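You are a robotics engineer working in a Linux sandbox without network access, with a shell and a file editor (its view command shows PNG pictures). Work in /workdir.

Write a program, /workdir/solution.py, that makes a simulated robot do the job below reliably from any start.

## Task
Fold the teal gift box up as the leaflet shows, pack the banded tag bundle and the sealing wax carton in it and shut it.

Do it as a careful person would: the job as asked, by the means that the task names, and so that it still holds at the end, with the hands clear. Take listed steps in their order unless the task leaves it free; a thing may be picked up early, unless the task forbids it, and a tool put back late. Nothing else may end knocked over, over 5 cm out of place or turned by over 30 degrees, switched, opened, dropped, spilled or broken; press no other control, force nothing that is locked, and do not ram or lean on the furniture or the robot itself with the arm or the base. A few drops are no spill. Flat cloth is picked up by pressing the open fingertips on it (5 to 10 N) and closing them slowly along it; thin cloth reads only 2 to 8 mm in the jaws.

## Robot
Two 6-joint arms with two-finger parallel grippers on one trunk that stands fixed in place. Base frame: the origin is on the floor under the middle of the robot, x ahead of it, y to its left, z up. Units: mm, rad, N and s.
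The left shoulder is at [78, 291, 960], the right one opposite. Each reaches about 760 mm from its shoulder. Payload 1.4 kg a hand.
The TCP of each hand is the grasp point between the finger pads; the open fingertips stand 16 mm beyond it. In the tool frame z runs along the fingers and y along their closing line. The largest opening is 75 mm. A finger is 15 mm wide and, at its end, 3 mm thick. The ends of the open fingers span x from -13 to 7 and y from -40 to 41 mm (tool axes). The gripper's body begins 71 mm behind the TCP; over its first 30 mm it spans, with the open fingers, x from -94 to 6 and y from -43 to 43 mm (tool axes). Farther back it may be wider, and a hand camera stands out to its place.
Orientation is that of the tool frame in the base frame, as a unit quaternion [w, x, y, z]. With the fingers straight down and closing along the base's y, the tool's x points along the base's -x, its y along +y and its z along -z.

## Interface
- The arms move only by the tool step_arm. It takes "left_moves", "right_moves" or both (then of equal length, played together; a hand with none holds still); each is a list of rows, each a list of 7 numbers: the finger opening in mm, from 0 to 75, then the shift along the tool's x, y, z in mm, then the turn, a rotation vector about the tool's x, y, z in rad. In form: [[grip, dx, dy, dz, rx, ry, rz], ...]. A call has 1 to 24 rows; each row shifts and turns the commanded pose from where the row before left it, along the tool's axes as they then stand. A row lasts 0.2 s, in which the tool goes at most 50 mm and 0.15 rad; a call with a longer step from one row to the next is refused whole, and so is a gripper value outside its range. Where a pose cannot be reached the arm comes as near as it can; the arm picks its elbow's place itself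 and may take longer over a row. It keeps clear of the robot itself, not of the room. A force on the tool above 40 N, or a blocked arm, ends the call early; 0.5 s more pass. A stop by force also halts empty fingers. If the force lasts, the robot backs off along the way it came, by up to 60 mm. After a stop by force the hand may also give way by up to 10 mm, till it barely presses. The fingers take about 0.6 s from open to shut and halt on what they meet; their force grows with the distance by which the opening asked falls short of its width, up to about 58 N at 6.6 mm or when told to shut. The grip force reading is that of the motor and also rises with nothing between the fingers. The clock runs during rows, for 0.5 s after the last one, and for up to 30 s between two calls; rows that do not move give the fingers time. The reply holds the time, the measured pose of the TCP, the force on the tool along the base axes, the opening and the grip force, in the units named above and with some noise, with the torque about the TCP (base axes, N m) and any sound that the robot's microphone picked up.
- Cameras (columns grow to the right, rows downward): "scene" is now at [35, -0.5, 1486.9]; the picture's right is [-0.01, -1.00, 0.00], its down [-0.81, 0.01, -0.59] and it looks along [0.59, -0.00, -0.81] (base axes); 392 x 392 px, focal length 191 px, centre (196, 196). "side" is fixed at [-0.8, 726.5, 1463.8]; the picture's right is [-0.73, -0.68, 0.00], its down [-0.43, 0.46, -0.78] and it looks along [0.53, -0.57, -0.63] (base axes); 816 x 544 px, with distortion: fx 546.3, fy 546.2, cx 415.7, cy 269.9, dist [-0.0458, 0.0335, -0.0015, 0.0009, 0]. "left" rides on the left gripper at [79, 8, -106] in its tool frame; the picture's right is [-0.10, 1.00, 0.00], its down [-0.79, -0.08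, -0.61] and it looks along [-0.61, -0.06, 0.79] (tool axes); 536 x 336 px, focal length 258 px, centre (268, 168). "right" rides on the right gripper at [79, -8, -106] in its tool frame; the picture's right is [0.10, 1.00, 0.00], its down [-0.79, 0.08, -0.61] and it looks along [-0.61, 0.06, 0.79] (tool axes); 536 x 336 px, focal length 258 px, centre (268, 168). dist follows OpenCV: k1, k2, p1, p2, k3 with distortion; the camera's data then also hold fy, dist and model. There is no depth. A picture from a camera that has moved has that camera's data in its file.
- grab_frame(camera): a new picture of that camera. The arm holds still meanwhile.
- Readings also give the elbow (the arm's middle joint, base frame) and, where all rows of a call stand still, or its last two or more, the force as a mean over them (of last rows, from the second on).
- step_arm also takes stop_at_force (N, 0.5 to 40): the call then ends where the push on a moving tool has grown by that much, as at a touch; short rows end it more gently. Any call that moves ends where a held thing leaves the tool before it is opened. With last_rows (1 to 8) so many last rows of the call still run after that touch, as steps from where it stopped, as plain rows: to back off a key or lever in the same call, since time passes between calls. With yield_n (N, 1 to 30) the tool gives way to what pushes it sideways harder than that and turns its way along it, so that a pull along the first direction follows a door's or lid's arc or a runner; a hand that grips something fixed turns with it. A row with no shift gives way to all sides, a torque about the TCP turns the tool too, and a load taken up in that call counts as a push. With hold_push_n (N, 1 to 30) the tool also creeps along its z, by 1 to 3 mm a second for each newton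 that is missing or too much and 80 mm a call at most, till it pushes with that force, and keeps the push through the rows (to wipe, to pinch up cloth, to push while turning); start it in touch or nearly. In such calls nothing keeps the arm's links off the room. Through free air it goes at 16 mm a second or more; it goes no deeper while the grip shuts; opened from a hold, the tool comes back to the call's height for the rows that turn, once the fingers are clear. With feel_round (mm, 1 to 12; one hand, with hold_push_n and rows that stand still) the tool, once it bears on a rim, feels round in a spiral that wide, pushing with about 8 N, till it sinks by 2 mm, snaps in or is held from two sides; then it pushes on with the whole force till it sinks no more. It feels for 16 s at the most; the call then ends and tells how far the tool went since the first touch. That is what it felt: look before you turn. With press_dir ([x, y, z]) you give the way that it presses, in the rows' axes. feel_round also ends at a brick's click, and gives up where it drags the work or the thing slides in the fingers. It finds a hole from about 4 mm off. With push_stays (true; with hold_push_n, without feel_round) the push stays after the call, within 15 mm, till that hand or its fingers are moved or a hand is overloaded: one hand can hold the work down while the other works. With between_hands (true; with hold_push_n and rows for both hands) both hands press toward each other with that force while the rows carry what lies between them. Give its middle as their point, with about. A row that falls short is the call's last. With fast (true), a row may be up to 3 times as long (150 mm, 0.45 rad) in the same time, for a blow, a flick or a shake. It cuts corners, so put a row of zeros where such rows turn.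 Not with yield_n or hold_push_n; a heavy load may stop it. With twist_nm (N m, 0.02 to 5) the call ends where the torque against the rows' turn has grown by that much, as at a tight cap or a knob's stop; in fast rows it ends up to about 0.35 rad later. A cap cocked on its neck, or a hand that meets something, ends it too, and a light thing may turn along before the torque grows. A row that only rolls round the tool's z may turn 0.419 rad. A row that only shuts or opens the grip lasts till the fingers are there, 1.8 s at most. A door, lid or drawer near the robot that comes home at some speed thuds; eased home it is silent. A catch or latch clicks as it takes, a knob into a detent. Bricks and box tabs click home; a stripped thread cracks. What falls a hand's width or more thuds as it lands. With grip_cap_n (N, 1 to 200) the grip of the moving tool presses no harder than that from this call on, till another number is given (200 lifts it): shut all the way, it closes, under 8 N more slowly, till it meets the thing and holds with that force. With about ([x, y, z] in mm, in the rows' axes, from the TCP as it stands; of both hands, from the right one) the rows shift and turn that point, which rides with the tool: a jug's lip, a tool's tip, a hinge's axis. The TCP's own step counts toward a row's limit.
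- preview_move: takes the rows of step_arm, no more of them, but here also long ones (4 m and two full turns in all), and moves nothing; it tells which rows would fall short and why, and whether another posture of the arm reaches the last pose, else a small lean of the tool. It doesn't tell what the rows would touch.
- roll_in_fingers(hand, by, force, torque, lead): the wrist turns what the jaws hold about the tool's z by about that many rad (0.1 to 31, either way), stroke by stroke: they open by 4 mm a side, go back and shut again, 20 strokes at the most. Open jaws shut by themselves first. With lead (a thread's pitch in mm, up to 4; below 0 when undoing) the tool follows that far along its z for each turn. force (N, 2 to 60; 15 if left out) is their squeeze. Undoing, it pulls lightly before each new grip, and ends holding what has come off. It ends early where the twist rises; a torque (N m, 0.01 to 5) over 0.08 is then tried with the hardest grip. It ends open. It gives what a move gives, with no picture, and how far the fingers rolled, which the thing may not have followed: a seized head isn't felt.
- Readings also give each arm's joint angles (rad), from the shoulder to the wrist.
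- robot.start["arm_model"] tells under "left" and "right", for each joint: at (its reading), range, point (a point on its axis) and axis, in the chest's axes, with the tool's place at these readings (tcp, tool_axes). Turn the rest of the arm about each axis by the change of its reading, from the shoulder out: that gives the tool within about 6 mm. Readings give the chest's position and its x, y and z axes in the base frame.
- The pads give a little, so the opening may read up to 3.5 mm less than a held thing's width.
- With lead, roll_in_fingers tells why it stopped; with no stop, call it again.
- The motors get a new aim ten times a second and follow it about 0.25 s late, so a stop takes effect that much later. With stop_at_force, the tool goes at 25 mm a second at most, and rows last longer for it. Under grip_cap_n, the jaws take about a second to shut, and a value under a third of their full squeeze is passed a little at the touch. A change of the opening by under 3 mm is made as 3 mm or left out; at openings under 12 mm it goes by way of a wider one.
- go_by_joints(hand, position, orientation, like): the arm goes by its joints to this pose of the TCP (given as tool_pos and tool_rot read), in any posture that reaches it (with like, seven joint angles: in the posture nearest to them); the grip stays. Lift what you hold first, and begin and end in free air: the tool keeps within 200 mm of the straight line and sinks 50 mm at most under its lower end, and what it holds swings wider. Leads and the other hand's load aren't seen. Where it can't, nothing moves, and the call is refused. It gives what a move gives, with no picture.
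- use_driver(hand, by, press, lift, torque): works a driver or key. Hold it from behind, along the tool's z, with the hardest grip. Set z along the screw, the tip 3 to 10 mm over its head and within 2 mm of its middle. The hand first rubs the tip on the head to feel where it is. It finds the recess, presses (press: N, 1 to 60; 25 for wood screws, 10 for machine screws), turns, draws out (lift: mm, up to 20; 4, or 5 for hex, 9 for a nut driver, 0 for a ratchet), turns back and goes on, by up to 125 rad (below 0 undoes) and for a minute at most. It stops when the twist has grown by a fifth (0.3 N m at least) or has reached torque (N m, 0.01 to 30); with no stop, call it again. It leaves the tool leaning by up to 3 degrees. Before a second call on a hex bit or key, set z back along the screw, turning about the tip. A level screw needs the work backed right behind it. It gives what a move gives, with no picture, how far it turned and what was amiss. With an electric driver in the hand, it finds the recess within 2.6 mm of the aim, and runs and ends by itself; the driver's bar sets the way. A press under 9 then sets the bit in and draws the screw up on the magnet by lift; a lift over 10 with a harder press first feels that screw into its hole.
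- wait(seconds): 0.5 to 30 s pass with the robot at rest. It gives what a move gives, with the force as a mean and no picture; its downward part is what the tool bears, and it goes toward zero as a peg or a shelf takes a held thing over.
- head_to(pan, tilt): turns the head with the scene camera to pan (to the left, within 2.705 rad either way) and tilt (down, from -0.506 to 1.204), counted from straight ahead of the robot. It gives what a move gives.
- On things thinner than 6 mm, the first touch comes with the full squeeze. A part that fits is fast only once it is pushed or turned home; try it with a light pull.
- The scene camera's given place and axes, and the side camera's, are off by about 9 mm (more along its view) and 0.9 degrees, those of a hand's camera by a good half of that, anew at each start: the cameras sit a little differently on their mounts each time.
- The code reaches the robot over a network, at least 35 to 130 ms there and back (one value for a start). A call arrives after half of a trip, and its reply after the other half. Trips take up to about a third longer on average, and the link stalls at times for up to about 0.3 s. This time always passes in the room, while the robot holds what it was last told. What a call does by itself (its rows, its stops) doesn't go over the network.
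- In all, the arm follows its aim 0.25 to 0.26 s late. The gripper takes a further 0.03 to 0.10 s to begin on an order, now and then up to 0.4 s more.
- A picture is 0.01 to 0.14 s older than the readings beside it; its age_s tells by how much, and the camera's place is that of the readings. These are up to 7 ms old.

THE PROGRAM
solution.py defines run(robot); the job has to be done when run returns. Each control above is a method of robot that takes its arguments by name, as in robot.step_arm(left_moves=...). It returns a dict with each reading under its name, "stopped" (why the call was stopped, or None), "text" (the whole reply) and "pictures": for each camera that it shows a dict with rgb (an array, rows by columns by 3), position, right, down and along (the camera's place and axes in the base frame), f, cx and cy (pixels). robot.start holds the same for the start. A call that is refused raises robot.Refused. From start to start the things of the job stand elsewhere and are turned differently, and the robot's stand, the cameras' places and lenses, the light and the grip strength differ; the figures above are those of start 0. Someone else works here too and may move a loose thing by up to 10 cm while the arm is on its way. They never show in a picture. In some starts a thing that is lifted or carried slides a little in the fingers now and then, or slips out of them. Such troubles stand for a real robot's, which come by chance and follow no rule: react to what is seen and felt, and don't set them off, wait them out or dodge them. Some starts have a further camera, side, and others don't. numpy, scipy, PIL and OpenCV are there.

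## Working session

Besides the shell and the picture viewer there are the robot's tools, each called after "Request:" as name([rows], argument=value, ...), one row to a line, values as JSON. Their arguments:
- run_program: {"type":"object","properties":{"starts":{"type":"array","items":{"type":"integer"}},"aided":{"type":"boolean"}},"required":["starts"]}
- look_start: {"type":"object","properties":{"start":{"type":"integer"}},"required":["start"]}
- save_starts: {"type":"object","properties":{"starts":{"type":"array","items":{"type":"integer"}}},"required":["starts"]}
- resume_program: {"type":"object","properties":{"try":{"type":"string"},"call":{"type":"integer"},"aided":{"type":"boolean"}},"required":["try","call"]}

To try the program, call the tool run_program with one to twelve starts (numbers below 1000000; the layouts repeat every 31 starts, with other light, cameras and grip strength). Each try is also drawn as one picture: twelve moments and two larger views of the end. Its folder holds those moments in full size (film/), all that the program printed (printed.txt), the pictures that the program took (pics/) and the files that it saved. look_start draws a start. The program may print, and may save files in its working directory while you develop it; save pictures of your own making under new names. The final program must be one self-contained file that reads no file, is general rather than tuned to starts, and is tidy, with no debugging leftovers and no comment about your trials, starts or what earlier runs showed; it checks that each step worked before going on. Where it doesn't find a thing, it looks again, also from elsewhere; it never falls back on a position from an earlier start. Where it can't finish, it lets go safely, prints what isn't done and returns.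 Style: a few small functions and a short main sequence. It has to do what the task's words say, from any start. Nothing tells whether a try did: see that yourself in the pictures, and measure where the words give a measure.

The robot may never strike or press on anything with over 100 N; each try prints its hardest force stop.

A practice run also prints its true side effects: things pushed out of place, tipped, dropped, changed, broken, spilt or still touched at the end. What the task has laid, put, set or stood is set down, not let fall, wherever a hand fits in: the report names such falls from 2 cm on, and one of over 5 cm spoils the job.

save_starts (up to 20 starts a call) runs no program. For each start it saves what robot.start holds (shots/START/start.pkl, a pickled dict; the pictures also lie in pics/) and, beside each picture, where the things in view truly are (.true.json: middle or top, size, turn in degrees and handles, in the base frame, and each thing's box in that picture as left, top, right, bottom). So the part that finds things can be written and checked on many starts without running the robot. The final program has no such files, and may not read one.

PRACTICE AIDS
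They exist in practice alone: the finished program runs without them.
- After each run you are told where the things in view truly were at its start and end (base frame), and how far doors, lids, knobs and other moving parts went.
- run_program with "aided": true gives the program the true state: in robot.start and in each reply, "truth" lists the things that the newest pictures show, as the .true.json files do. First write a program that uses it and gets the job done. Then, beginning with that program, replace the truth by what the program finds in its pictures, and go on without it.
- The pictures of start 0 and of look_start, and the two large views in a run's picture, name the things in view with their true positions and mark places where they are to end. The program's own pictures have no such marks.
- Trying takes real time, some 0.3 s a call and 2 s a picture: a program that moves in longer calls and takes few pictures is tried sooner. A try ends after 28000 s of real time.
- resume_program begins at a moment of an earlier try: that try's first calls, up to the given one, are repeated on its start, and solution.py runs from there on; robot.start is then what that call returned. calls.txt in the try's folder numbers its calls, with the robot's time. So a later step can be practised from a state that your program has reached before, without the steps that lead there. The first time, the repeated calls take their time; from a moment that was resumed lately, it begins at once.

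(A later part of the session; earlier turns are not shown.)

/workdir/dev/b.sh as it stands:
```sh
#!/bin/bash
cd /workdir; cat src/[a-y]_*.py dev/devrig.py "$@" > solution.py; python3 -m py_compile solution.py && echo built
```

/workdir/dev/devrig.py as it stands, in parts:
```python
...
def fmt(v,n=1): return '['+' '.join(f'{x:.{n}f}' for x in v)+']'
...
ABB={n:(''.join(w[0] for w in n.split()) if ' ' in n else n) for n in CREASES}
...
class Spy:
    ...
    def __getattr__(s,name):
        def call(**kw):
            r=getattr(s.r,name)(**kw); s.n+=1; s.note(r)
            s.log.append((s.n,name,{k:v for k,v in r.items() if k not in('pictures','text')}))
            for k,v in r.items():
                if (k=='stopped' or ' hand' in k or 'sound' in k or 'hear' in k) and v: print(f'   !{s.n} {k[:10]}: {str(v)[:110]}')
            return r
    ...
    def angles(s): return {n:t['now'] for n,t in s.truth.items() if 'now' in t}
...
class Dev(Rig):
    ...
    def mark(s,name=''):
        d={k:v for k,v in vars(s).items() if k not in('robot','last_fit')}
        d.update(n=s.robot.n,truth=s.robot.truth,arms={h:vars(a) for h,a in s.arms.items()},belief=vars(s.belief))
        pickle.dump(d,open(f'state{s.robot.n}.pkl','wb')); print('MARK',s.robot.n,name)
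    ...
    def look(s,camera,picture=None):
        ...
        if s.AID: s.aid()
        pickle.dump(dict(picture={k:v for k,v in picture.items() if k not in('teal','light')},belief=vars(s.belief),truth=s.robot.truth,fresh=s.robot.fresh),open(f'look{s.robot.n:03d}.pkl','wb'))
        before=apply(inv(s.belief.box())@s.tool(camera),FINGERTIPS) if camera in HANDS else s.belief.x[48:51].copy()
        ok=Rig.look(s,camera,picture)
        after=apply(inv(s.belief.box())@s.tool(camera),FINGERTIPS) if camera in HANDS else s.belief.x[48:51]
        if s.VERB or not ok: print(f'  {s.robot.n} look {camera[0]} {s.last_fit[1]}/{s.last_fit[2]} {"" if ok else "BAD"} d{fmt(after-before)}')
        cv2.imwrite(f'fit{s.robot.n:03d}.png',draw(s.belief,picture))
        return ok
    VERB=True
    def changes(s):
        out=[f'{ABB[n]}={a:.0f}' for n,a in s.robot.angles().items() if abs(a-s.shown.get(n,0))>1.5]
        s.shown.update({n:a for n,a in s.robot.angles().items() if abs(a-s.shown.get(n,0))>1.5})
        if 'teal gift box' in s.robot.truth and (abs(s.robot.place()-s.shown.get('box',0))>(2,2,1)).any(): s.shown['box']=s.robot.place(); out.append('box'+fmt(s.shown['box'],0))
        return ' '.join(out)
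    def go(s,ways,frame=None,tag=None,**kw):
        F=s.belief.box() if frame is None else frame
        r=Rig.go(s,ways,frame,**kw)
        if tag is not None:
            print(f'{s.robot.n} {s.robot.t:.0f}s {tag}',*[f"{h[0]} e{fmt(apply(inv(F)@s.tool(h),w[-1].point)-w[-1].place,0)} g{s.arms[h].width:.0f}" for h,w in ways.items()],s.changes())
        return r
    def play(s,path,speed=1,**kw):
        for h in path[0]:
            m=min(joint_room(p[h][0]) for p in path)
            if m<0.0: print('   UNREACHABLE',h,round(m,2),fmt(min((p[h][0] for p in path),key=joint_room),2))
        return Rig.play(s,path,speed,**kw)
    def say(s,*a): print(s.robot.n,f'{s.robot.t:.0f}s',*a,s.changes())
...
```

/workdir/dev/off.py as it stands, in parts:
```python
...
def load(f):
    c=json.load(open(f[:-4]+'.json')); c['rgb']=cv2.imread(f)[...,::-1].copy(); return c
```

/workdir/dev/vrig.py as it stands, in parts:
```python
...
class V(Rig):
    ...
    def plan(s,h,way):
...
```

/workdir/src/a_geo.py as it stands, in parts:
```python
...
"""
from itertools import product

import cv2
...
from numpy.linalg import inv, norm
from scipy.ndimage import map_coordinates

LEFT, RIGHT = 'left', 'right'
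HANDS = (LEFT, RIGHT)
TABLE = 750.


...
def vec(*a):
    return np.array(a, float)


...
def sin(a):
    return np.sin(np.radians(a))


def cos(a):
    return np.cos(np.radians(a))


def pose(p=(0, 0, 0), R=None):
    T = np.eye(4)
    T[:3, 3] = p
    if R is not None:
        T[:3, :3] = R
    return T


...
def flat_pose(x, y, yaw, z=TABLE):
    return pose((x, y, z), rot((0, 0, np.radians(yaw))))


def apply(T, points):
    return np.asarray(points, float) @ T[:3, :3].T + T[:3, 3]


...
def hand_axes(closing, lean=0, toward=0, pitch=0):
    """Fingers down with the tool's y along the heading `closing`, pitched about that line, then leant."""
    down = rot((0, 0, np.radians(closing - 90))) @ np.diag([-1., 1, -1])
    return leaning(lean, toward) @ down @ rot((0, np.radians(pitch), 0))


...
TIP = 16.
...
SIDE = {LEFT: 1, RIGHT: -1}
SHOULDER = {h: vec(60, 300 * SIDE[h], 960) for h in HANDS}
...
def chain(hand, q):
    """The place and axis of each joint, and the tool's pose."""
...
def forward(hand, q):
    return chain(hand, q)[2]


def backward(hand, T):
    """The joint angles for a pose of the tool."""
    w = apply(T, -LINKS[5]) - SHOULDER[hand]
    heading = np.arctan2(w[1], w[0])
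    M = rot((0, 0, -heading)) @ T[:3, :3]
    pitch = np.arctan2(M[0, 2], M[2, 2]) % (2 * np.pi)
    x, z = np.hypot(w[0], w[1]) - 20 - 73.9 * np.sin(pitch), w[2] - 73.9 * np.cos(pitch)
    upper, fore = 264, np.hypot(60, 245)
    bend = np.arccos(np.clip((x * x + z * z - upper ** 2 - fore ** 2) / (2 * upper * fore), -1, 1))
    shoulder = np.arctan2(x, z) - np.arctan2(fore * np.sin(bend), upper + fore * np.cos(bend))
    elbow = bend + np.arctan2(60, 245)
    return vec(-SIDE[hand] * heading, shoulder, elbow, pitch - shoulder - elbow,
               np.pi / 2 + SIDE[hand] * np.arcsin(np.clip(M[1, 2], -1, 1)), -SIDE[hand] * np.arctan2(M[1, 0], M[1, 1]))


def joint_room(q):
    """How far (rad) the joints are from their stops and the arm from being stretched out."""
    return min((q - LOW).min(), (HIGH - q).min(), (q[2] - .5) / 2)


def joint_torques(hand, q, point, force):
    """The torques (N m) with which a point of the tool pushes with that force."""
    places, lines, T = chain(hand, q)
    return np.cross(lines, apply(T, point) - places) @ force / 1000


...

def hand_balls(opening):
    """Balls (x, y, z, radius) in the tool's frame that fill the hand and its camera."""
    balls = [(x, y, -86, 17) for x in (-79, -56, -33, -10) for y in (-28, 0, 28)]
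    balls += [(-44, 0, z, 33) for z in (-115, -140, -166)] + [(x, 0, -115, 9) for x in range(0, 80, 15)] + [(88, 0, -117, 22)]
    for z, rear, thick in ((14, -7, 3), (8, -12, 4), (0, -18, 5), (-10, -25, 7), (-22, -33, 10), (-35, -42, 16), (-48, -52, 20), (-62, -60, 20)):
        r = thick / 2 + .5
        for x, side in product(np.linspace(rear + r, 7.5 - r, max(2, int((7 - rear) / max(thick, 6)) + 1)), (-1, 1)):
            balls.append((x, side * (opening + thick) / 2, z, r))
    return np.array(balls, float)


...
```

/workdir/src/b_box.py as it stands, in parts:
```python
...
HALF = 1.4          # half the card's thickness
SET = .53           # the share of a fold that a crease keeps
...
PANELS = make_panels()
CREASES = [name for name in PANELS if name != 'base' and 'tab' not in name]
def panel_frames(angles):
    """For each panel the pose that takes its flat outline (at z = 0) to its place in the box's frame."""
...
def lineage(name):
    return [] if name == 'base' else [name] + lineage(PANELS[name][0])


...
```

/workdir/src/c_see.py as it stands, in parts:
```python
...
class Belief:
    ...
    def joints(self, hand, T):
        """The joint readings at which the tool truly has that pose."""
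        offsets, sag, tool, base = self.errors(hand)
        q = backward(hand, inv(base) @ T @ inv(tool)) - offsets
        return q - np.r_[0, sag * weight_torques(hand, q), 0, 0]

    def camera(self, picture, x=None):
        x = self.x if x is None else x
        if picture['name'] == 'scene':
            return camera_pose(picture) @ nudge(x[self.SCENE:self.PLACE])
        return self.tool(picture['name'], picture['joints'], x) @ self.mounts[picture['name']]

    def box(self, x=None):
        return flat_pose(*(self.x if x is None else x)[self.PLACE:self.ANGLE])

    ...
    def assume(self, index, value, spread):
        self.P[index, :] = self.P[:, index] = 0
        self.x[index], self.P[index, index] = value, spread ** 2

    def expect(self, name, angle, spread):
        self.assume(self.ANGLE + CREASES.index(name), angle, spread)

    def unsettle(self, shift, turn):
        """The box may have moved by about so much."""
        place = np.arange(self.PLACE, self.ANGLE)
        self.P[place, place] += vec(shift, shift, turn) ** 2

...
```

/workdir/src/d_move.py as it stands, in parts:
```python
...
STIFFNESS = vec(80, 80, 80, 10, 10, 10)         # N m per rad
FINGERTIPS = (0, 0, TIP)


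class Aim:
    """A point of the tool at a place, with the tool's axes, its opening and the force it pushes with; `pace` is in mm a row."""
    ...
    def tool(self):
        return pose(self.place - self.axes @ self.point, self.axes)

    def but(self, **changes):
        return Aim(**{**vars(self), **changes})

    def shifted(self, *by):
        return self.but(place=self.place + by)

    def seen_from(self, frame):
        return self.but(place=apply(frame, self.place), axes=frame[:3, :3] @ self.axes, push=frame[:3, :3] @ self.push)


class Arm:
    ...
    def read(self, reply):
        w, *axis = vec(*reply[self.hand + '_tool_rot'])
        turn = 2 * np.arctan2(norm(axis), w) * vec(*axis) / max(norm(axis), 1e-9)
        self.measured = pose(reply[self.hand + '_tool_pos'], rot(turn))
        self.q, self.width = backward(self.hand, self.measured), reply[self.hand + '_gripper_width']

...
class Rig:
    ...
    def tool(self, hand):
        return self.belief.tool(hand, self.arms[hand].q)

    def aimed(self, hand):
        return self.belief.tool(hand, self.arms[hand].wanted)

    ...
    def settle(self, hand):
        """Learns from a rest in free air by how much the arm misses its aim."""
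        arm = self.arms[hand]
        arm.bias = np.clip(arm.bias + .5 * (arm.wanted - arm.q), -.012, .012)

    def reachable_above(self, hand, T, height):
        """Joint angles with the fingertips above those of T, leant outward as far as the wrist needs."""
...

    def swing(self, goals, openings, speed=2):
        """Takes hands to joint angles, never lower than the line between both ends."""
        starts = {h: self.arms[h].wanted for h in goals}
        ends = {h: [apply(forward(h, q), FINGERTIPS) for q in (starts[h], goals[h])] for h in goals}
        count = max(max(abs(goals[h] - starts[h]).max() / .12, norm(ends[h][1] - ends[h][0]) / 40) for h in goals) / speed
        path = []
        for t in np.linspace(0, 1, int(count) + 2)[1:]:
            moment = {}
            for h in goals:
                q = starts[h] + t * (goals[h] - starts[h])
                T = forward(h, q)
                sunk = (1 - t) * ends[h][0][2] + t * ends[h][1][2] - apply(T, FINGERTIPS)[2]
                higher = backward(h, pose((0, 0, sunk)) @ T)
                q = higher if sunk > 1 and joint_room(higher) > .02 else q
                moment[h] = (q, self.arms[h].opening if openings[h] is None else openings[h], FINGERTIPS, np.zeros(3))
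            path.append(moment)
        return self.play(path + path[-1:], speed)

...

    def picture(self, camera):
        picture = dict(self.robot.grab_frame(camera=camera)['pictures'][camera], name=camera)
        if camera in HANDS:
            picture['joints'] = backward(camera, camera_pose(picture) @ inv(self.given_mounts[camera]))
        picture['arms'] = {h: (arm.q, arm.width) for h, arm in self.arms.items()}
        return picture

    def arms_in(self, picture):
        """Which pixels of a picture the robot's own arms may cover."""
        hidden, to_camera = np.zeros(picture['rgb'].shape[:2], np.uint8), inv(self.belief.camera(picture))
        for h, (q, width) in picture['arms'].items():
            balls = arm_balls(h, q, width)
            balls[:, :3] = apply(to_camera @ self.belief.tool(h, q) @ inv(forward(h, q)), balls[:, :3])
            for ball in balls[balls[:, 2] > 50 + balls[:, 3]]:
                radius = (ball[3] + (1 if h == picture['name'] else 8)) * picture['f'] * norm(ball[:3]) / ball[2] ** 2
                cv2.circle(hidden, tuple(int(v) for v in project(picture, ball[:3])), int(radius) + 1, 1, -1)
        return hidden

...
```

View /workdir/v/lay0.png

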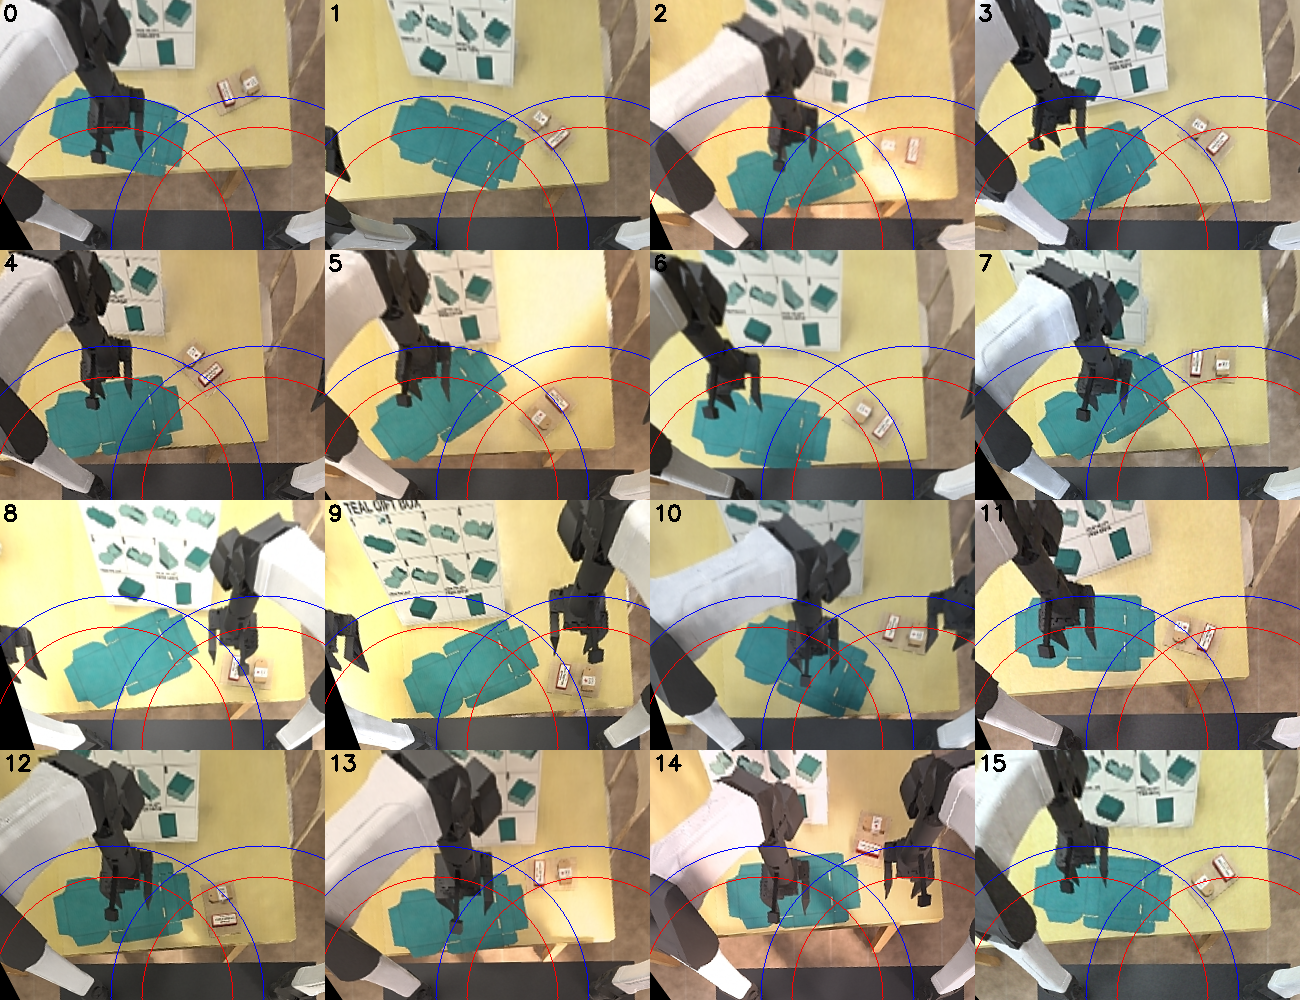

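```bash
cd /workdir; python3 - <<'E'
s=open('src/a_geo.py').read()
s=s.replace("from itertools import product\n","from functools import lru_cache\nfrom itertools import product\n")
a=s.index("def hand_balls"); 
s=s[:a]+'''@lru_cache(None)
def hand_balls(opening, coarse=False):
    """Balls (x, y, z, radius) in the tool's frame that fill the hand and its camera."""
    balls = [(x, y, -86, 17) for x in (-79, -56, -33, -10) for y in (-28, 0, 28)]
    balls += [(-44, 0, z, 33) for z in (-115, -140, -166)] + [(x, 0, -115, 9) for x in range(0, 80, 15)] + [(88, 0, -117, 22)]
    slices = ((14, -7, 3), (8, -12, 4), (0, -18, 5), (-10, -25, 7), (-22, -33, 10), (-35, -42, 16), (-48, -52, 20), (-62, -60, 20))
    for z, rear, thick in slices[::2] if coarse else slices:
        r = thick / 2 + .5
        for x, side in product(np.linspace(rear + r, 7.5 - r, 2 if coarse else max(2, int((7 - rear) / max(thick, 6)) + 1)), (-1, 1)):
            balls.append((x, side * (opening + thick) / 2, z, r))
    return np.array(balls, float)


def moved(T, balls):
    return np.c_[apply(T, balls[:, :3]), balls[:, 3]]


def arm_balls(hand, q, opening, coarse=True):
    """Balls in the base frame that fill the whole arm: 7 for the upper arm, 9 for forearm and wrist, then the hand."""
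    places, lines, T = chain(hand, q)
    along = (places[3] - places[2]) / norm(places[3] - places[2])
    elbow = places[2] + 36 * along + 50 * np.cross(along, lines[2])
    links = [(*(a + (b - a) * t), 37) for a, b in ((places[1], places[2]), (elbow, places[3])) for t in np.linspace(0, 1, 7)]
    motor = places[4] + 40 * np.cross(places[4] - places[3], lines[3]) / 73.9
    return np.vstack([links, (*places[3], 42), (*motor, 36), moved(T, hand_balls(round(opening), coarse))])


def gap(a, b):
    return (cdist(a[:, :3], b[:, :3]) - a[:, None, 3] - b[None, :, 3]).min()


def body_room(hand, balls):
    """By how much an arm keeps more than the needed distance from the robot's platform and from itself."""
    x, y, z, r = balls[14:].T
    platform = norm(np.maximum([x - 156, abs(y) - 412, abs(z - 826) - 34], 0), axis=0) - r
    foot = np.array([(*SHOULDER[hand][:2], z, 45) for z in (880, 920, 960)])
    return min(platform.min() - 22, gap(balls[16:], np.vstack([balls[:7], foot])) - 20)
'''
s=s.replace("from scipy.ndimage import map_coordinates\n","from scipy.ndimage import map_coordinates\nfrom scipy.spatial.distance import cdist\n")
s=s.replace("""    return vec(-SIDE[hand] * heading, shoulder, elbow, pitch - shoulder - elbow,""","""    return vec(-SIDE[hand] * heading, shoulder, elbow, pitch - shoulder - elbow,""")
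open('src/a_geo.py','w').write(s)

s=open('src/b_box.py').read()
s+='''

def edge_lines(outline):
    corners = np.array(outline, float)
    runs = np.roll(corners, -1, 0) - corners
    normals = np.c_[runs[:, 1], -runs[:, 0]] / norm(runs, axis=1)[:, None]
    return normals.T, (corners * normals).sum(1)


EDGES = {name: edge_lines(panel[3]) for name, panel in PANELS.items()}


def panel_gap(balls, frames, name):
    """The distance between some balls and a panel, in the box's frame."""
    local, (normals, levels) = (balls[:, :3] - frames[name][:3, 3]) @ frames[name][:3, :3], EDGES[name]
    beside = np.maximum((local[:, :2] @ normals - levels).max(1), 0)
    return (np.hypot(beside, np.maximum(abs(local[:, 2]) - HALF, 0)) - balls[:, 3]).min()


def box_gap(balls, frames, skip=()):
    return min(panel_gap(balls, frames, name) for name in ('base', *CREASES) if name not in skip)
'''
open('src/b_box.py','w').write(s)

s=open('src/d_move.py').read()
a=s.index("    def swing(self"); b=s.index("    def picture(self")
s=s[:a]+'''    def between(self, hand, start, goal):
        """Joint angles from one posture to another, never lower than the line between both ends."""
        ends = [apply(forward(hand, q), FINGERTIPS) for q in (start, goal)]
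        way = []
        for t in np.linspace(0, 1, int(max(abs(goal - start).max() / .2, norm(ends[1] - ends[0]) / 50)) + 2)[1:]:
            q = start + t * (goal - start)
            T = forward(hand, q)
            sunk = (1 - t) * ends[0][2] + t * ends[1][2] - apply(T, FINGERTIPS)[2]
            higher = backward(hand, pose((0, 0, sunk)) @ T)
            way.append(higher if sunk > 1 and joint_room(higher) > .02 else q)
        return way

    def commanded_balls(self, hand):
        arm = self.arms[hand]
        return arm_balls(hand, backward(hand, arm.command), arm.opening)

    def route(self, hand, goal, opening):
        """A way to those joint angles that keeps clear of the robot, the other arm and the box."""
        start, other = self.arms[hand].wanted, self.commanded_balls(OTHER[hand])
        frames, to_box, best = panel_frames(self.belief.angles()), inv(self.belief.box()), (-np.inf, None)

        def room(q):
            balls, own = arm_balls(hand, q, opening), moved(to_box @ self.belief.tool(hand, q), hand_balls(round(opening), True))
            return min(body_room(hand, balls), gap(balls, other) - APART, box_gap(own, frames) - 8)

        def aside(q, swing, up):
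            return self.reachable_above(hand, pose((0, 0, up)) @ self.belief.tool(hand, q - vec(swing, 0, 0, 0, 0, 0)), 0)

        enough = min(room(start), room(goal), 0) - 1
        for swing, up in ((0, 0), (.25, 0), (0, 80), (.5, 40), (.25, 150), (.8, 100), (.5, 220)):
            stops = [start, aside(start, swing, up), aside(goal, swing, up), goal] if swing or up else [start, goal]
            way = [q for a, b in zip(stops, stops[1:]) for q in self.between(hand, a, b)]
            least = min(map(room, way))
            if least > best[0] and min(map(joint_room, way)) > -.02:
                best = (least, way)
            if best[0] > enough:
                break
        return best[1] or [goal]

    def rise(self, hand, height):
        """Lifts a hand straight up if its fingertips are lower than that."""
        if apply(self.aimed(hand), FINGERTIPS)[2] < TABLE + height - 3:
            T = self.belief.tool(hand, self.reachable_above(hand, self.aimed(hand), height))
            self.go({hand: [Aim(apply(T, FINGERTIPS), T[:3, :3])]}, pose())

    def travel(self, hand, aim, height=80, frame=None):
        """Takes a hand over the top of the box to rest above an aim."""
        frame = self.belief.box() if frame is None else frame
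        self.rise(hand, min(height, 80))
        opening = self.arms[hand].opening if aim.opening is None else aim.opening
        way = self.route(hand, self.reachable_above(hand, frame @ aim.tool(), height), opening)
        done = self.play([{hand: (q, opening, FINGERTIPS, np.zeros(3))} for q in way + way[-1:]], 2)
        if done:
            self.settle(hand)
        return done

    def park(self, *hands):
        for h in hands:
            self.travel(h, Aim((290, 470 * SIDE[h], TABLE + 190), hand_axes(90 + 35 * SIDE[h], 20, 35 * SIDE[h])), 190, pose())

'''+s[b:]
s=s.replace("FINGERTIPS = (0, 0, TIP)\n","FINGERTIPS = (0, 0, TIP)\nAPART = 45                                      # mm that the arms keep between them\n")
s=s.replace("""            balls = arm_balls(h, q, width)
            balls[:, :3] = apply(to_camera @ self.belief.tool(h, q) @ inv(forward(h, q)), balls[:, :3])
""","""            balls = moved(to_camera @ self.belief.tool(h, q) @ inv(forward(h, q)), arm_balls(h, q, width, False))
""")
s=s.replace("""    def but(self, **changes):""","""    def balls(self, coarse=False):
        return moved(self.tool(), hand_balls(round(self.opening), coarse))

    def but(self, **changes):""")
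open('src/d_move.py','w').write(s)
s=open('src/a_geo.py').read()
s=s.replace("HANDS = (LEFT, RIGHT)\n","HANDS = (LEFT, RIGHT)\nOTHER = {LEFT: RIGHT, RIGHT: LEFT}\n")
open('src/a_geo.py','w').write(s)
s=open('dev/devrig.py').read()
s=s.replace("if (k=='stopped' or ' hand' in k or 'sound' in k or 'hear' in k) and v: print(f'   !{s.n} {k[:10]}: {str(v)[:110]}')","if (k=='stopped' or k.startswith(('left hand','right hand')) or 'sound' in k or 'hear' in k) and v: print(f'   !{s.n} {k[:5]}: {str(v)[:95]}')")
s=s.replace("    VERB=True","    VERB=False")
open('dev/devrig.py','w').write(s)
E
cat > dev/ops0.py <<'E'

def heading_of(g,hand,place):
    d=vec(*place[:2])-apply(inv(g.belief.box()),SHOULDER[hand])[:2]
    return np.degrees(np.arctan2(d[1],d[0]))
def natural(g,hand,place,lean=0,roll=0,**kw):
    h=heading_of(g,hand,place); return Aim(place,hand_axes(h+90+roll,lean,h),**kw)
def commanded(g,hand,aim,box=None):
    aim=aim.seen_from(g.belief.box() if box is None else box); q=g.belief.joints(hand,aim.tool())
    return q,q+joint_torques(hand,q,aim.point,aim.push)/STIFFNESS
def room(g,hand,aims,box=None):
    """rad; body distance counted at 200 mm a rad"""
    r=9
    for a in aims:
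        q,c=commanded(g,hand,a,box); r=min(r,joint_room(q),joint_room(c))
        if r<0: return r
        r=min(r,.05+body_room(hand,arm_balls(hand,c,a.opening or 0))/200)
    return r
def least_lean(g,hand,place,roll=0,need=.12,start=0,**kw):
    for l in range(start,66,5):
        a=natural(g,hand,place,l,roll,**kw)
        if room(g,hand,[a])>need: break
    return a
def err(g):
    t=g.robot.angles(); b=g.belief.angles()
    return ' '.join(f'{ABB[n]}:{b[n]:.0f}/{t[n]:.0f}' for n in t if abs(b[n]-t[n])>2.5)
def begin(g):
    b=g.belief
    g.park(*HANDS); pic=g.picture('scene')
    for i,(v,s) in enumerate(zip(g.robot.place()+(4,-3,1),(15,15,3))): b.assume(48+i,v,s)
    g.look('scene',pic)
def calibrate(g,hand):
    spots={LEFT:[((-20,60,110),0,0),((0,210,90),-50,10),((20,-60,70),50,25),((70,0,50),-70,0),((-90,-20,50),60,0)],
           RIGHT:[((-40,-130,110),0,0),((30,-120,60),60,10),((-90,-80,50),-60,10)]}[hand]
    for place,roll,lean in spots:
        a=least_lean(g,hand,place,roll,start=lean,opening=75)
        g.travel(hand,a,place[2]); g.look(hand)
FLAT={'far':((94,0),0,51.2),'near':((-94,0),180,51.2),'inner':((0,-144.3),-90,47.7),'far wing':((89.6,235),0,42.9),'near wing':((-89.6,235),180,42.9),'flap':((0,300.6),90,42.4)}
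def lift_aims(name,angle,along,tilt,pitch,flip):
    origin,out,L=FLAT[name]; F=flat_pose(*origin,out,0); e=L*cos(angle)+HALF*sin(angle); dz=7.5*abs(sin(pitch))
    s=-1 if flip else 1; flat=angle<7; press,span=(27,68) if flat else (20,71)
    def at(x,z,lean,opening,point=FINGERTIPS,push=0,pace=40):
        return Aim((x,along,z+dz),hand_axes(180*flip,lean,0,pitch*s),opening,point,(0,0,-push),pace).seen_from(F)
    inner=(0,-s*(span/2+3),TIP); u=e-span-3; t0=-2 if flat else 0
    return dict(above=at(e-33,max(25,L*sin(angle)+12),0,75),low=at(e-33,8,t0,75),down=at(e-33,1,t0,75,push=7,pace=5),snug=at(e-span/2,1,t0,span,push=7),
        press=at(u,2.5,t0,span if flat else 75,inner,press),shut=[at(u,2.5,t0+.15*i,0,inner,press) for i in range(1,8)],tilt=at(u,2.5,tilt,0,inner,press),
        free=[at(u,2.5,tilt,75,inner,press/2),at(u,6,tilt,75,inner),at(u+3,8,0,75,inner)],flat=flat)
def best_lift(g,hand,name,angle,alongs=(0,),tilts=(50,45,40,35,30,25,20),need=.05):
    for tilt in tilts:
        c=[]
        for along,pitch,flip in product(alongs,(0,10,-10,20,-20,30,-30),(0,1)):
            A=lift_aims(name,angle,along,tilt,pitch,flip); r=room(g,hand,[A['tilt'],A['above'],A['press']])
            if r>need: c.append((min(r,.15)-abs(pitch)*.003-abs(along)*.0002,along,tilt,pitch,flip))
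        if c: return max(c)[1:]
def lift(g,hand,name,plan,first=True,expect=None,hold=0,tilt1=32):
    b=g.belief; A=lift_aims(name,b.angles()[name],*plan)
    if first: g.travel(hand,A['above']); g.go({hand:[A['above']]}); g.look(hand)
    if A['flat']: plan=(plan[0],min(plan[1],tilt1),*plan[2:])
    A=lift_aims(name,b.angles()[name],*plan)
    g.go({hand:[A['low'],A['down']]})
    if A['flat']: g.go({hand:[A['snug']]*2},grip_cap_n=200)
    g.go({hand:[A['press']]})
    g.go({hand:A['shut']+[A['tilt']]+[A['tilt'].shifted(0,0,.2*(i%2)) for i in range(hold)]},grip_cap_n=17 if A['flat'] else 8,tag=f'lift {name} {plan[1]}'); w=g.arms[hand].width
    g.go({hand:A['free']},grip_cap_n=200)
    b.unsettle(3,1.5); g.look(hand); g.say()
    return w
E
cat > dev/ops1.py <<'E'

def touching(name,angles,spot,axes,opening=0,floor=4,point=FINGERTIPS):
    """the aim at which the hand just touches the panel's outer face near spot"""
    frames=panel_frames(angles); F=frames[name]; out=-F[:3,2]; back=vec(out[0],out[1],max(out[2],0)); back/=norm(back)
    p=apply(F,(*spot,0)); p[2]=max(p[2],floor); aim=Aim(p+back*60,axes,opening,point)
    b=aim.balls(); d=60.
    for _ in range(25):
        m=panel_gap(b,frames,name)
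        if m<.2 or d<-15: break
        d-=m; b[:,:3]-=back*m
    return aim.but(place=p+back*d),out,back
def push_way(name,angles,spot,axes,stops,lever,k):
    way=[]; rest=angles[name]
    for i,a in enumerate(stops):
        aim,out,back=touching(name,{**angles,name:a},spot,axes)
        if i==0: way.append(aim.but(place=aim.place+back*12))
        way.append(aim.but(push=-out*k*max(0,min(a-rest,.47*a))/lever,pace=12))
    return way
def orientations(g,hand,place,rolls=(-90,-60,-30,0,30,60,90),leans=(0,15,30,45),sides=(0,)):
    h=heading_of(g,hand,place)
    return [((r,l,s),hand_axes(h+90+r,l,h+s)) for r in rolls for l in leans for s in (sides if l else (0,))]
def arm_of(g,hand,aim): return arm_balls(hand,commanded(g,hand,aim)[1],aim.opening)
def plan_push(g,hand,name,spot,stops,lever,k,holds):
    ang=g.belief.angles(); other=OTHER[hand]; P=[]; H=[]
    carried=[n for n in PANELS if name in lineage(n)]
    few=[stops[0],stops[len(stops)//2],stops[-1]]; frames=[panel_frames({**ang,name:s}) for s in few]; spots=[apply(F[name],(*spot,0)) for F in frames]
    for key,axes in orientations(g,hand,spots[1],sides=(-50,0,50)):
        if room(g,hand,[Aim(spots[1],axes)])<.05: continue
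        w=push_way(name,ang,spot,axes,few,lever,k); r=room(g,hand,w)
        if r<.05: continue
        c=min(box_gap(a.balls(),F,carried) for a,F in zip(w[1:],frames))
        stand=np.mean([norm(a.place-p) for a,p in zip(w[1:],spots)])
        P.append((min(r,.2)*30+min(c,8)-stand*.5-key[1]*.05,key,axes,w,r,c,stand))
    for place in holds:
        for key,axes in orientations(g,other,place,rolls=(-60,0,60),leans=(0,10,20,30,40,50)):
            a=Aim((*place,4),axes,0,push=(0,0,-18)); r=room(g,other,[a,a.shifted(0,0,70).but(push=(0,0,0))])
            if r<.05: continue
            c=min(box_gap(a.balls(True),F,('base','front','back')) for F in frames)
            H.append((min(r,.15)*30+min(c,10)-key[1]*.08-norm(place)*.03,key,a,r,c))
    P=sorted(P,key=lambda x:-x[0])[:15]; H=sorted(H,key=lambda x:-x[0])[:60]; best=None
    PB=[np.vstack([arm_of(g,hand,a) for a in (p[3][0].shifted(0,0,60),*p[3][1:])]) for p in P]
    for h in H:
        hb=arm_of(g,other,h[2])
        for p,pb in zip(P,PB):
            G=gap(hb,pb); s=p[0]+h[0]+min(G-60,0)*.5
            if best is None or s>best[0]: best=(s,p,h,G)
    s,p,h,G=best
    print(f'plan {name} {hand[0]} {p[1]} r{p[4]:.2f} c{p[5]:.0f} st{p[6]:.0f} | hold {fmt(h[2].place[:2],0)} {h[1]} r{h[3]:.2f} c{h[4]:.0f} | gap {G:.0f}')
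    return p[2],h[2]
def hold(g,hand,aim,height=80):
    g.travel(hand,aim,height); g.go({hand:[aim.but(push=(0,0,0)).shifted(0,0,3),aim]})
HOLDS=[(u,v) for u in(-45,0,45) for v in(-40,0,40)]
def do_push(g,hand,name,spot,stops,lever,k,holds=HOLDS,stage=False):
    other=OTHER[hand]; b=g.belief
    stops=[b.angles()[name]]+[s for s in stops if s>b.angles()[name]+5]
    axes,h=plan_push(g,hand,name,spot,stops,lever,k,holds)
    w=push_way(name,b.angles(),spot,axes,stops,lever,k)
    g.rise(other,80)
    if gap(g.commanded_balls(other),arm_of(g,hand,w[0].shifted(0,0,60)))<APART: g.park(other)
    g.travel(hand,w[0].but(opening=0)); hold(g,other,h); b.unsettle(2,1); g.look(hand)
    w=push_way(name,b.angles(),spot,axes,stops,lever,k)
    g.go({hand:w[:2]})
    if stage:
        for a,s in zip(w[2:],stops[1:]):
            g.go({hand:[a]},tag=f'{s} ff{fmt(a.push)}')
    else: g.go({hand:w[2:]},tag=name)
    g.go({hand:[w[-1]]*6},tag='held')
    g.go({hand:[a.but(push=(0,0,0),pace=25) for a in w[:0:-2]]+[w[0]]},tag='back')
    g.rise(hand,80); b.unsettle(2,1); g.look(hand); g.say()
E
cat > dev/x1.py <<'E'
def main(g):
    b=g.belief
    begin(g); calibrate(g,RIGHT); g.park(RIGHT); calibrate(g,LEFT); g.mark()
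    for name in('far','near'):
        p=best_lift(g,LEFT,name,10,(0,-40,40)); print(name,p)
        for k in range(4):
            a=b.angles()[name]
            if a>60 or (a>15 and name=='near'): break
            lift(g,LEFT,name,p,first=k==0,hold=10 if k else 0)
        g.mark()
    do_push(g,LEFT,'near',(-130,15),(35,50,65,80,95,110,125,140),38,5.7,stage=True); g.mark()
    E=(20,40,60,80,100,120,140,160)
    do_push(g,LEFT,'near back ear',(-112,122),E,38,1.2,stage=True); g.mark()
E
dev/b.sh dev/ops0.py dev/ops1.py dev/x1.py; for s in 12 21; do python3 dev/fake.py $s | grep  "plan\|GAP\|UNR\|^far\|^near\|real\|rror"; done
```

```text
built
far (0, 50, 0, 1)
near (0, 50, 30, 0)
plan near l (-90, 0, 0) r0.52 cnan stnan | hold [0 0] (-60, 30, 0) r0.22 c28 | gap nan
real 2
far None
real 1solution.py:857: RuntimeWarning: invalid value encountered in divide
  frames=panel_frames(angles); F=frames[name]; out=-F[:3,2]; back=vec(out[0],out[1],max(out[2],0)); back/=norm(back)
Traceback (most recent call last):
  File "/workdir/dev/fake.py", line 35, in <module>
    run(f)
    ~~~^^^
  File "solution.py", line 787, in run
    try: main(g)
         ~~~~^^^
  File "solution.py", line 933, in main
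    do_push(g,LEFT,'near',(-130,15),(35,50,65,80,95,110,125,140),38,5.7,stage=True); g.mark()
    ~~~~~~~^^^^^^^^^^^^^^^^^^^^^^^^^^^^^^^^^^^^^^^^^^^^^^^^^^^^^^^^^^^^^^^^^^^^^^^^
  File "solution.py", line 913, in do_push
    g.travel(hand,w[0].but(opening=0)); hold(g,other,h); b.unsettle(2,1); g.look(hand)
    ~~~~~~~~^^^^^^^^^^^^^^^^^^^^^^^^^^
  File "solution.py", line 668, in travel
    way = self.route(hand, self.reachable_above(hand, frame @ aim.tool(), height), opening)
  File "solution.py", line 649, in route
    way = [q for a, b in zip(stops, stops[1:]) for q in self.between(hand, a, b)]
                                                        ~~~~~~~~~~~~^^^^^^^^^^^^
  File "solution.py", line 622, in between
    for t in np.linspace(0, 1, int(max(abs(goal - start).max() / .2, norm(ends[1] - ends[0]) / 50)) + 2)[1:]:
                               ~~~^^^^^^^^^^^^^^^^^^^^^^^^^^^^^^^^^^^^^^^^^^^^^^^^^^^^^^^^^^^^^^^^^
ValueError: cannot convert float NaN to integer
Traceback (most recent call last):
  File "/workdir/dev/fake.py", line 35, in <module>
    run(f)
    ~~~^^^
  File "solution.py", line 787, in run
  File "solution.py", line 931, in main
  File "solution.py", line 843, in lift
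TypeError: Value after * must be an iterable, not NoneType
```

```bash
cd /workdir; sed -i 's/out=-F\[:3,2\]; back=vec(out\[0\],out\[1\],max(out\[2\],0)); back\/=norm(back)/out=-F[:3,2]; back=vec(out[0],out[1],max(out[2],1e-6)); back\/=norm(back)/' dev/ops1.py
python3 - <<'E'
s=open('/workdir/dev/ops0.py').read()
s=s.replace("    b.unsettle(3,1.5); g.look(hand); g.say()","    b.expect(name,min(68,b.angles()[name]*1.5+20),12); b.unsettle(3,1.5); g.look(hand); g.say()")
open('/workdir/dev/ops0.py','w').write(s)
s=open('/workdir/dev/ops1.py').read()
s=s.replace("    g.rise(hand,80); b.unsettle(2,1); g.look(hand); g.say()","    b.expect(name,SET*stops[-1],10); g.rise(hand,80); b.unsettle(2,1); g.look(hand); g.say()")
open('/workdir/dev/ops1.py','w').write(s)
E
dev/b.sh dev/ops0.py dev/ops1.py dev/x1.py; for s in 12 ; do python3 dev/fake.py $s | grep  "plan\|GAP\|UNR\|^far\|^near\|real\|rror"; done
```

```text
built
far (0, 50, 0, 1)
near (0, 50, 30, 0)
plan near l (-60, 30, -50) r0.23 c23 st11 | hold [0 0] (-60, 40, 0) r0.32 c19 | gap 64
   GAP 5
plan near back ear l (90, 30, -50) r0.27 c9 st9 | hold [0 0] (-60, 30, 0) r0.22 c29 | gap 90
   GAP 3
real 3
```

Request:
run_program(starts=[12], aided=true)

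```text
start 12: the program crashed; ended at 145 s after 92 calls; force stops 1, the hardest at 40 N; side effects: gift box is still touched; picture: runs/020_start12/film.png
truly, at the start (base frame, mm): teal gift box middle [427.0, 179.0, 751.0], turned 8.0 degrees; banded tag bundle middle [447.0, -126.0, 764.0], turned 102.0 degrees; teal gift box inside top [426.0, 181.0, 753.0], turned 8.0 degrees; sealing wax carton middle [348.0, -142.0, 764.0], turned 95.0 degrees; teal gift box left side middle [308.0, 161.0, 751.0], turned to 0.0 degrees (shut 90.0, open 0.0); teal gift box left front ear middle [325.0, 50.0, 751.0], turned to -0.0 degrees (shut 90.0, open 0.0); teal gift box left back ear middle [292.0, 272.0, 751.0], turned to 0.0 degrees (shut 90.0, open 0.0); teal gift box front wall middle [443.0, 68.0, 751.0], turned to -0.0 degrees (shut 90.0, open 0.0); teal gift box back wall middle [410.0, 290.0, 751.0], turned to 0.0 degrees (shut 90.0, open 0.0); teal gift box wall top middle [447.0, 39.0, 751.0], turned to -0.0 degrees (shut 90.0, open 0.0); teal gift box inner wall middle [452.0, 11.0, 751.0], turned to 0.0 degrees (shut 90.0, open 0.0); teal gift box left lid wing middle [286.0, 383.0, 751.0], turned to 0.0 degrees (shut 90.0, open 0.0); teal gift box right side middle [545.0, 196.0, 751.0], turned to 0.0 degrees (shut 90.0, open 0.0); teal gift box lid middle [395.0, 396.0, 751.0], turned to 0.0 degrees (shut 90.0, open 0.0); teal gift box right front ear middle [561.0, 85.0, 751.0], turned to -0.0 degrees (shut 90.0, open 0.0); teal gift box right back ear middle [529.0, 307.0, 751.0], turned to 0.0 degrees (shut 90.0, open 0.0)
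truly, at the end (base frame, mm): teal gift box middle [371.0, 171.0, 751.0], turned 5.0 degrees; banded tag bundle middle [447.0, -126.0, 764.0], turned 102.0 degrees; teal gift box inside top [371.0, 172.0, 753.0], turned 5.0 degrees; sealing wax carton middle [348.0, -142.0, 764.0], turned 95.0 degrees; teal gift box front wall middle [382.0, 59.0, 752.0], turned to 0.2 degrees (shut 90.0, open 0.0); teal gift box right side middle [473.0, 180.0, 776.0], turned to 70.6 degrees (shut 90.0, open 0.0); teal gift box right front ear middle [484.0, 68.0, 775.0], turned to -1.1 degrees (shut 90.0, open 0.0); teal gift box left side middle [252.0, 160.0, 752.0], turned to 1.3 degrees (shut 90.0, open 0.0); teal gift box wall top middle [384.0, 30.0, 752.0], turned to -0.0 degrees (shut 90.0, open 0.0); teal gift box inner wall middle [387.0, 2.0, 752.0], turned to -0.0 degrees (shut 90.0, open 0.0); teal gift box left back ear middle [242.0, 271.0, 752.0], turned to 0.2 degrees (shut 90.0, open 0.0); teal gift box left front ear middle [263.0, 48.0, 753.0], turned to 1.0 degrees (shut 90.0, open 0.0); teal gift box back wall middle [361.0, 282.0, 752.0], turned to 0.0 degrees (shut 90.0, open 0.0); teal gift box right back ear middle [464.0, 291.0, 775.0], turned to -1.1 degrees (shut 90.0, open 0.0); teal gift box left lid wing middle [242.0, 382.0, 752.0], turned to 0.1 degrees (shut 90.0, open 0.0); small order board middle [398.0, -134.0, 753.0], turned 99.0 degrees
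truly, parts that move: teal gift box left side turns from 90 (shut) to 0 (open) degrees: 0 at the start, 0 to 1.3 on the way, 1.3 at the end; teal gift box left front ear turns from 90 (shut) to 0 (open) degrees: -0 at the start, -0 to 1 on the way, 1 at the end; teal gift box left back ear turns from 90 (shut) to 0 (open) degrees: 0 at the start, 0 to 0.2 on the way, 0.2 at the end; teal gift box front wall turns from 90 (shut) to 0 (open) degrees: -0 at the start, -0 to 0.6 on the way, 0.2 at the end; teal gift box back wall turns from 90 (shut) to 0 (open) degrees: 0 at the start, -0.8 to 0 on the way, 0 at the end; teal gift box wall top turns from 90 (shut) to 0 (open) degrees: -0 at the start, -0 to -0 on the way, -0 at the end; teal gift box inner wall turns from 90 (shut) to 0 (open) degrees: 0 at the start, 0 to 0 on the way, -0 at the end; teal gift box left lid wing turns from 90 (shut) to 0 (open) degrees: 0 at the start, 0 to 0.1 on the way, 0.1 at the end
ocked (hand on something outside); the commanded p
39 63s lift far 50 l e[-8 11 -13] g41 far=35 box[396 179 8]
41 66s box[398 176 8]
   !44 stopp: stopped in row 24 (left hand): the arm was blocked (hand on something outside); the commanded p
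44 75s lift far 50 l e[-19 10 -21] g3 far=134 box[383 179 7]
46 78s far=71 box[380 176 7]
MARK 46 
near (40, 45, 0, 1)
54 90s lift near 32 l e[1 1 -13] g38 
56 93s 
60 102s lift near 32 l e[14 -2 -22] g0 box[374 172 6]
62 105s 
   !65 left : row 4 (row 4: the arm would meet the robot's body; short by 5.0 mm and 0.017 rad)
   !66 left : row 2 (row 2: the arm would meet the robot's body; short by 7.0 mm and 0.035 rad)
66 110s lift near 32 l e[-7 6 -4] g58 
68 113s 
   !69 left : row 2 (row 2: the arm would meet the robot's body; short by 12.0 mm and 0.017 rad)
   !71 left : row 2 (row 2: the arm would meet the robot's body; short by 10.0 mm and 0.035 rad)
   !72 left : row 2 (row 2: the arm would meet the robot's body; short by 6.0 mm and 0.017 rad)
72 118s lift near 32 l e[-7 4 -6] g58 
74 121s 
MARK 74 
plan near l (90, 0, 0) r0.08 c23 st9 | hold [45 -40] (-60, 20, 0) r0.13 c35 | gap 60
   !80 left : row 2 (row 2: the arm would meet the robot's body; short by 5.0 mm and 0.0 rad)
81 134s 35 ff[1.4 0.0 2.0] l e[18 -8 2] g0 box[371 170 5]
82 135s 50 ff[2.7 0.0 2.3] l e[26 -11 3] g0 
83 136s 65 ff[4.2 0.0 1.9] l e[38 -13 6] g0 
84 136s 80 ff[5.6 0.0 1.0] l e[49 -14 9] g0 
85 137s 95 ff[6.7 0.0 -0.6] l e[57 -13 10] g0 
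86 138s 110 ff[7.3 0.0 -2.7] l e[62 -11 9] g0 
87 139s 125 ff[7.2 0.0 -5.1] l e[62 -8 6] g0 
88 140s 140 ff[6.3 0.0 -7.6] l e[55 -4 2] g0 
89 142s held l e[56 -4 2] g0 
90 144s back l e[6 1 -1] g0 
92 145s 
MARK 92 
real 684
Traceback (most recent call last):
  File "solution.py", line 787, in run
    try: main(g)
         ~~~~^^^
  File "solution.py", line 935, in main
    do_push(g,LEFT,'near back ear',(-112,122),E,38,1.2,stage=True); g.mark()
    ~~~~~~~^^^^^^^^^^^^^^^^^^^^^^^^^^^^^^^^^^^^^^^^^^^^^^^^^^^^^^^
  File "solution.py", line 909, in do_push
    axes,h=plan_push(g,hand,name,spot,stops,lever,k,holds)
           ~~~~~~~~~^^^^^^^^^^^^^^^^^^^^^^^^^^^^^^^^^^^^^^
  File "solution.py", line 900, in plan_push
    s,p,h,G=best
    ^^^^^^^
TypeError: cannot unpack non-iterable NoneType object
```

```bash
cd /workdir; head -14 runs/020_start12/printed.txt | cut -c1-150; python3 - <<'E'
import pickle,numpy as np
np.set_printoptions(linewidth=200,suppress=True,precision=1)
for n,name,r in pickle.load(open('/workdir/runs/020_start12/log.pkl','rb')):
    if name=='step_arm' and 21<=n<=62:
        t={x['name'][14:]:x for x in r.get('truth',[])}
        print(n,r['time'],np.array(r['left_tool_pos']),np.array(r['left_wrist_force']),r['left_gripper_width'],r['left_gripper_force'],t.get('',{}).get('centre'),t.get('right side',{}).get('now'),t.get('left side',{}).get('now'),(r['stopped'] or '')[:60])
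E
```

```text
MARK 21 
far (0, 50, 0, 1)
   !29 stopp: stopped in row 12 (left hand): the arm was blocked (hand on something outside); the commanded p
29 42s lift far 32 l e[-4 1 -6] g52 far=16 box[422 179 8]
31 44s box[419 179 8]
   !34 stopp: stopped in row 12 (left hand): the force on the tool passed its limit at 40 N (the readings are
34 50s lift far 50 l e[-3 0 -3] g62 box[415 179 8]
36 54s 
   !39 stopp: stopped in row 24 (left hand): the arm was blocked (hand on something outside); the commanded p
39 63s lift far 50 l e[-8 11 -13] g41 far=35 box[396 179 8]
41 66s box[398 176 8]
   !44 stopp: stopped in row 24 (left hand): the arm was blocked (hand on something outside); the commanded p
44 75s lift far 50 l e[-19 10 -21] g3 far=134 box[383 179 7]
46 78s far=71 box[380 176 7]
22 31.5 [341.1 143.7 850.2] [ 0.  -0.1 -3.4] 75.2 0.1 [427.0, 179.0, 751.0] 0.0 0.0 
23 33.3 [541.4 194.7 849.7] [-6.9 -0.1 -0.4] 75.2 0.0 [759.0, 169.0, 883.0] 0.0 0.0 
24 34.3 [539.3 194.5 791.9] [0.7 0.3 1.4] 75.2 0.1 [759.0, 169.0, 883.0] 0.0 0.0 
26 35.7 [535.3 198.4 766.3] [-6.5  2.   8.4] 74.8 0.0 [759.0, 169.0, 883.0] -0.0 -0.0 
27 36.7 [537.  198.1 766.4] [3.  0.  5.5] 67.6 0.0 [759.0, 169.0, 883.0] 0.0 -0.0 
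28 38.1 [536.8 199.8 762.5] [ 2.3 -0.6 23.8] 68.0 0.8 [759.0, 169.0, 883.0] 0.0 -0.0 
29 41.7 [522.2 194.5 784.4] [0.9 0.4 0.4] 52.0 0.0 [759.0, 169.0, 883.0] 15.9 0.0 stopped in row 12 (left hand): the arm was blocked (hand on 
30 44.5 [536.1 197.2 768.6] [-10.6   0.4   2.1] 75.2 0.1 [759.0, 169.0, 883.0] 15.9 0.0 
32 46.0 [530.4 195.7 766.8] [ 7.   0.2 11.9] 74.8 0.1 [759.0, 169.0, 883.0] 15.9 0.0 
33 47.2 [530.  196.6 765.9] [-0.6  0.3 18.1] 74.8 0.0 [759.0, 169.0, 883.0] 15.9 0.0 
34 50.1 [520.1 193.7 780.6] [-3.2  0.5  1.2] 61.6 0.1 [759.0, 169.0, 883.0] 16.3 0.1 stopped in row 12 (left hand): the force on the tool passed 
35 53.9 [526.  197.9 771. ] [-9.3  1.1  0.8] 74.8 0.1 [759.0, 169.0, 883.0] 16.3 0.1 
37 55.6 [522.7 197.4 766.4] [-3.5  1.5 10.7] 74.4 0.0 [759.0, 169.0, 883.0] 16.3 0.1 
38 56.8 [522.8 197.6 765.3] [ 2.2 -0.4 19.9] 74.4 0.1 [759.0, 169.0, 883.0] 16.3 0.1 
39 62.7 [490.6 197.9 784.6] [-2.9  1.6  2.2] 41.2 0.1 [396.0, 179.0, 751.0] 34.8 0.1 stopped in row 24 (left hand): the arm was blocked (hand on 
40 65.7 [524.6 195.1 770.3] [-9.6 -0.1  1.8] 74.8 0.2 [759.0, 169.0, 883.0] 34.8 0.1 
42 67.2 [505.3 193.7 766.9] [7.6 0.8 9.2] 74.8 0.0 [759.0, 169.0, 883.0] 34.7 0.1 
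43 68.6 [505.6 194.  766.1] [ 4.2  2.1 18.1] 74.8 0.0 [759.0, 169.0, 883.0] 34.7 0.1 
44 74.6 [458.  191.3 775. ] [1.1 0.4 1.2] 2.8 20.6 [383.0, 179.0, 752.0] 134.0 0.7 stopped in row 24 (left hand): the arm was blocked (hand on 
45 77.6 [497.  190.6 767.4] [-5.5  0.   0.6] 75.2 0.2 [380.0, 176.0, 752.0] 70.8 0.7 
47 79.1 [499.9 190.4 838.4] [ 4.4 -0.9 -1.4] 75.2 0.1 [759.0, 169.0, 883.0] 70.8 0.7 
48 82.5 [261.3 124.9 847. ] [ 2.4 -1.8 -0.1] 75.2 0.0 [380.0, 176.0, 752.0] 70.8 0.7 
49 83.5 [259.3 123.2 793.6] [0.3 0.7 2.9] 75.2 0.1 [380.0, 176.0, 752.0] 70.8 0.7 
51 84.9 [256.5 123.7 768.6] [-2.9  3.3 11.1] 74.8 0.1 [380.0, 176.0, 751.0] 70.8 0.7 
52 85.9 [259.6 124.1 768.6] [-2.8  1.4  9.1] 67.6 0.1 [379.0, 175.0, 751.0] 70.8 0.7 
53 87.3 [256.4 125.6 766.1] [-1.6 -0.3 26.9] 68.0 0.0 [379.0, 175.0, 751.0] 70.8 0.7 
54 90.3 [284.3 126.3 776.1] [-2.2  1.7 22. ] 38.4 0.0 [378.0, 175.0, 751.0] 70.8 0.0 
55 93.1 [259.1 122.6 775.7] [ 2.7 -1.5 -1.3] 75.2 0.0 [379.0, 175.0, 752.0] 70.7 0.0 
57 94.6 [255.6 123.3 768.7] [-1.5  0.9 10.2] 74.8 0.0 [379.0, 175.0, 751.0] 70.7 0.0 
58 95.6 [258.9 124.  768.4] [-1.9  1.9  8.9] 67.6 0.0 [378.0, 175.0, 751.0] 70.7 0.0 
59 97.0 [256.5 123.9 767. ] [-0.7  0.8 25.2] 68.0 0.5 [378.0, 175.0, 751.0] 70.7 0.0 
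60 102.2 [295.1 124.8 766.3] [ 0.4  1.9 21.4] 0.0 42.9 [374.0, 172.0, 751.0] 70.6 0.0 
61 105.0 [257.4 122.8 775.4] [ 4.4 -3.  -1.8] 75.2 0.0 [375.0, 173.0, 752.0] 70.6 0.0 
```

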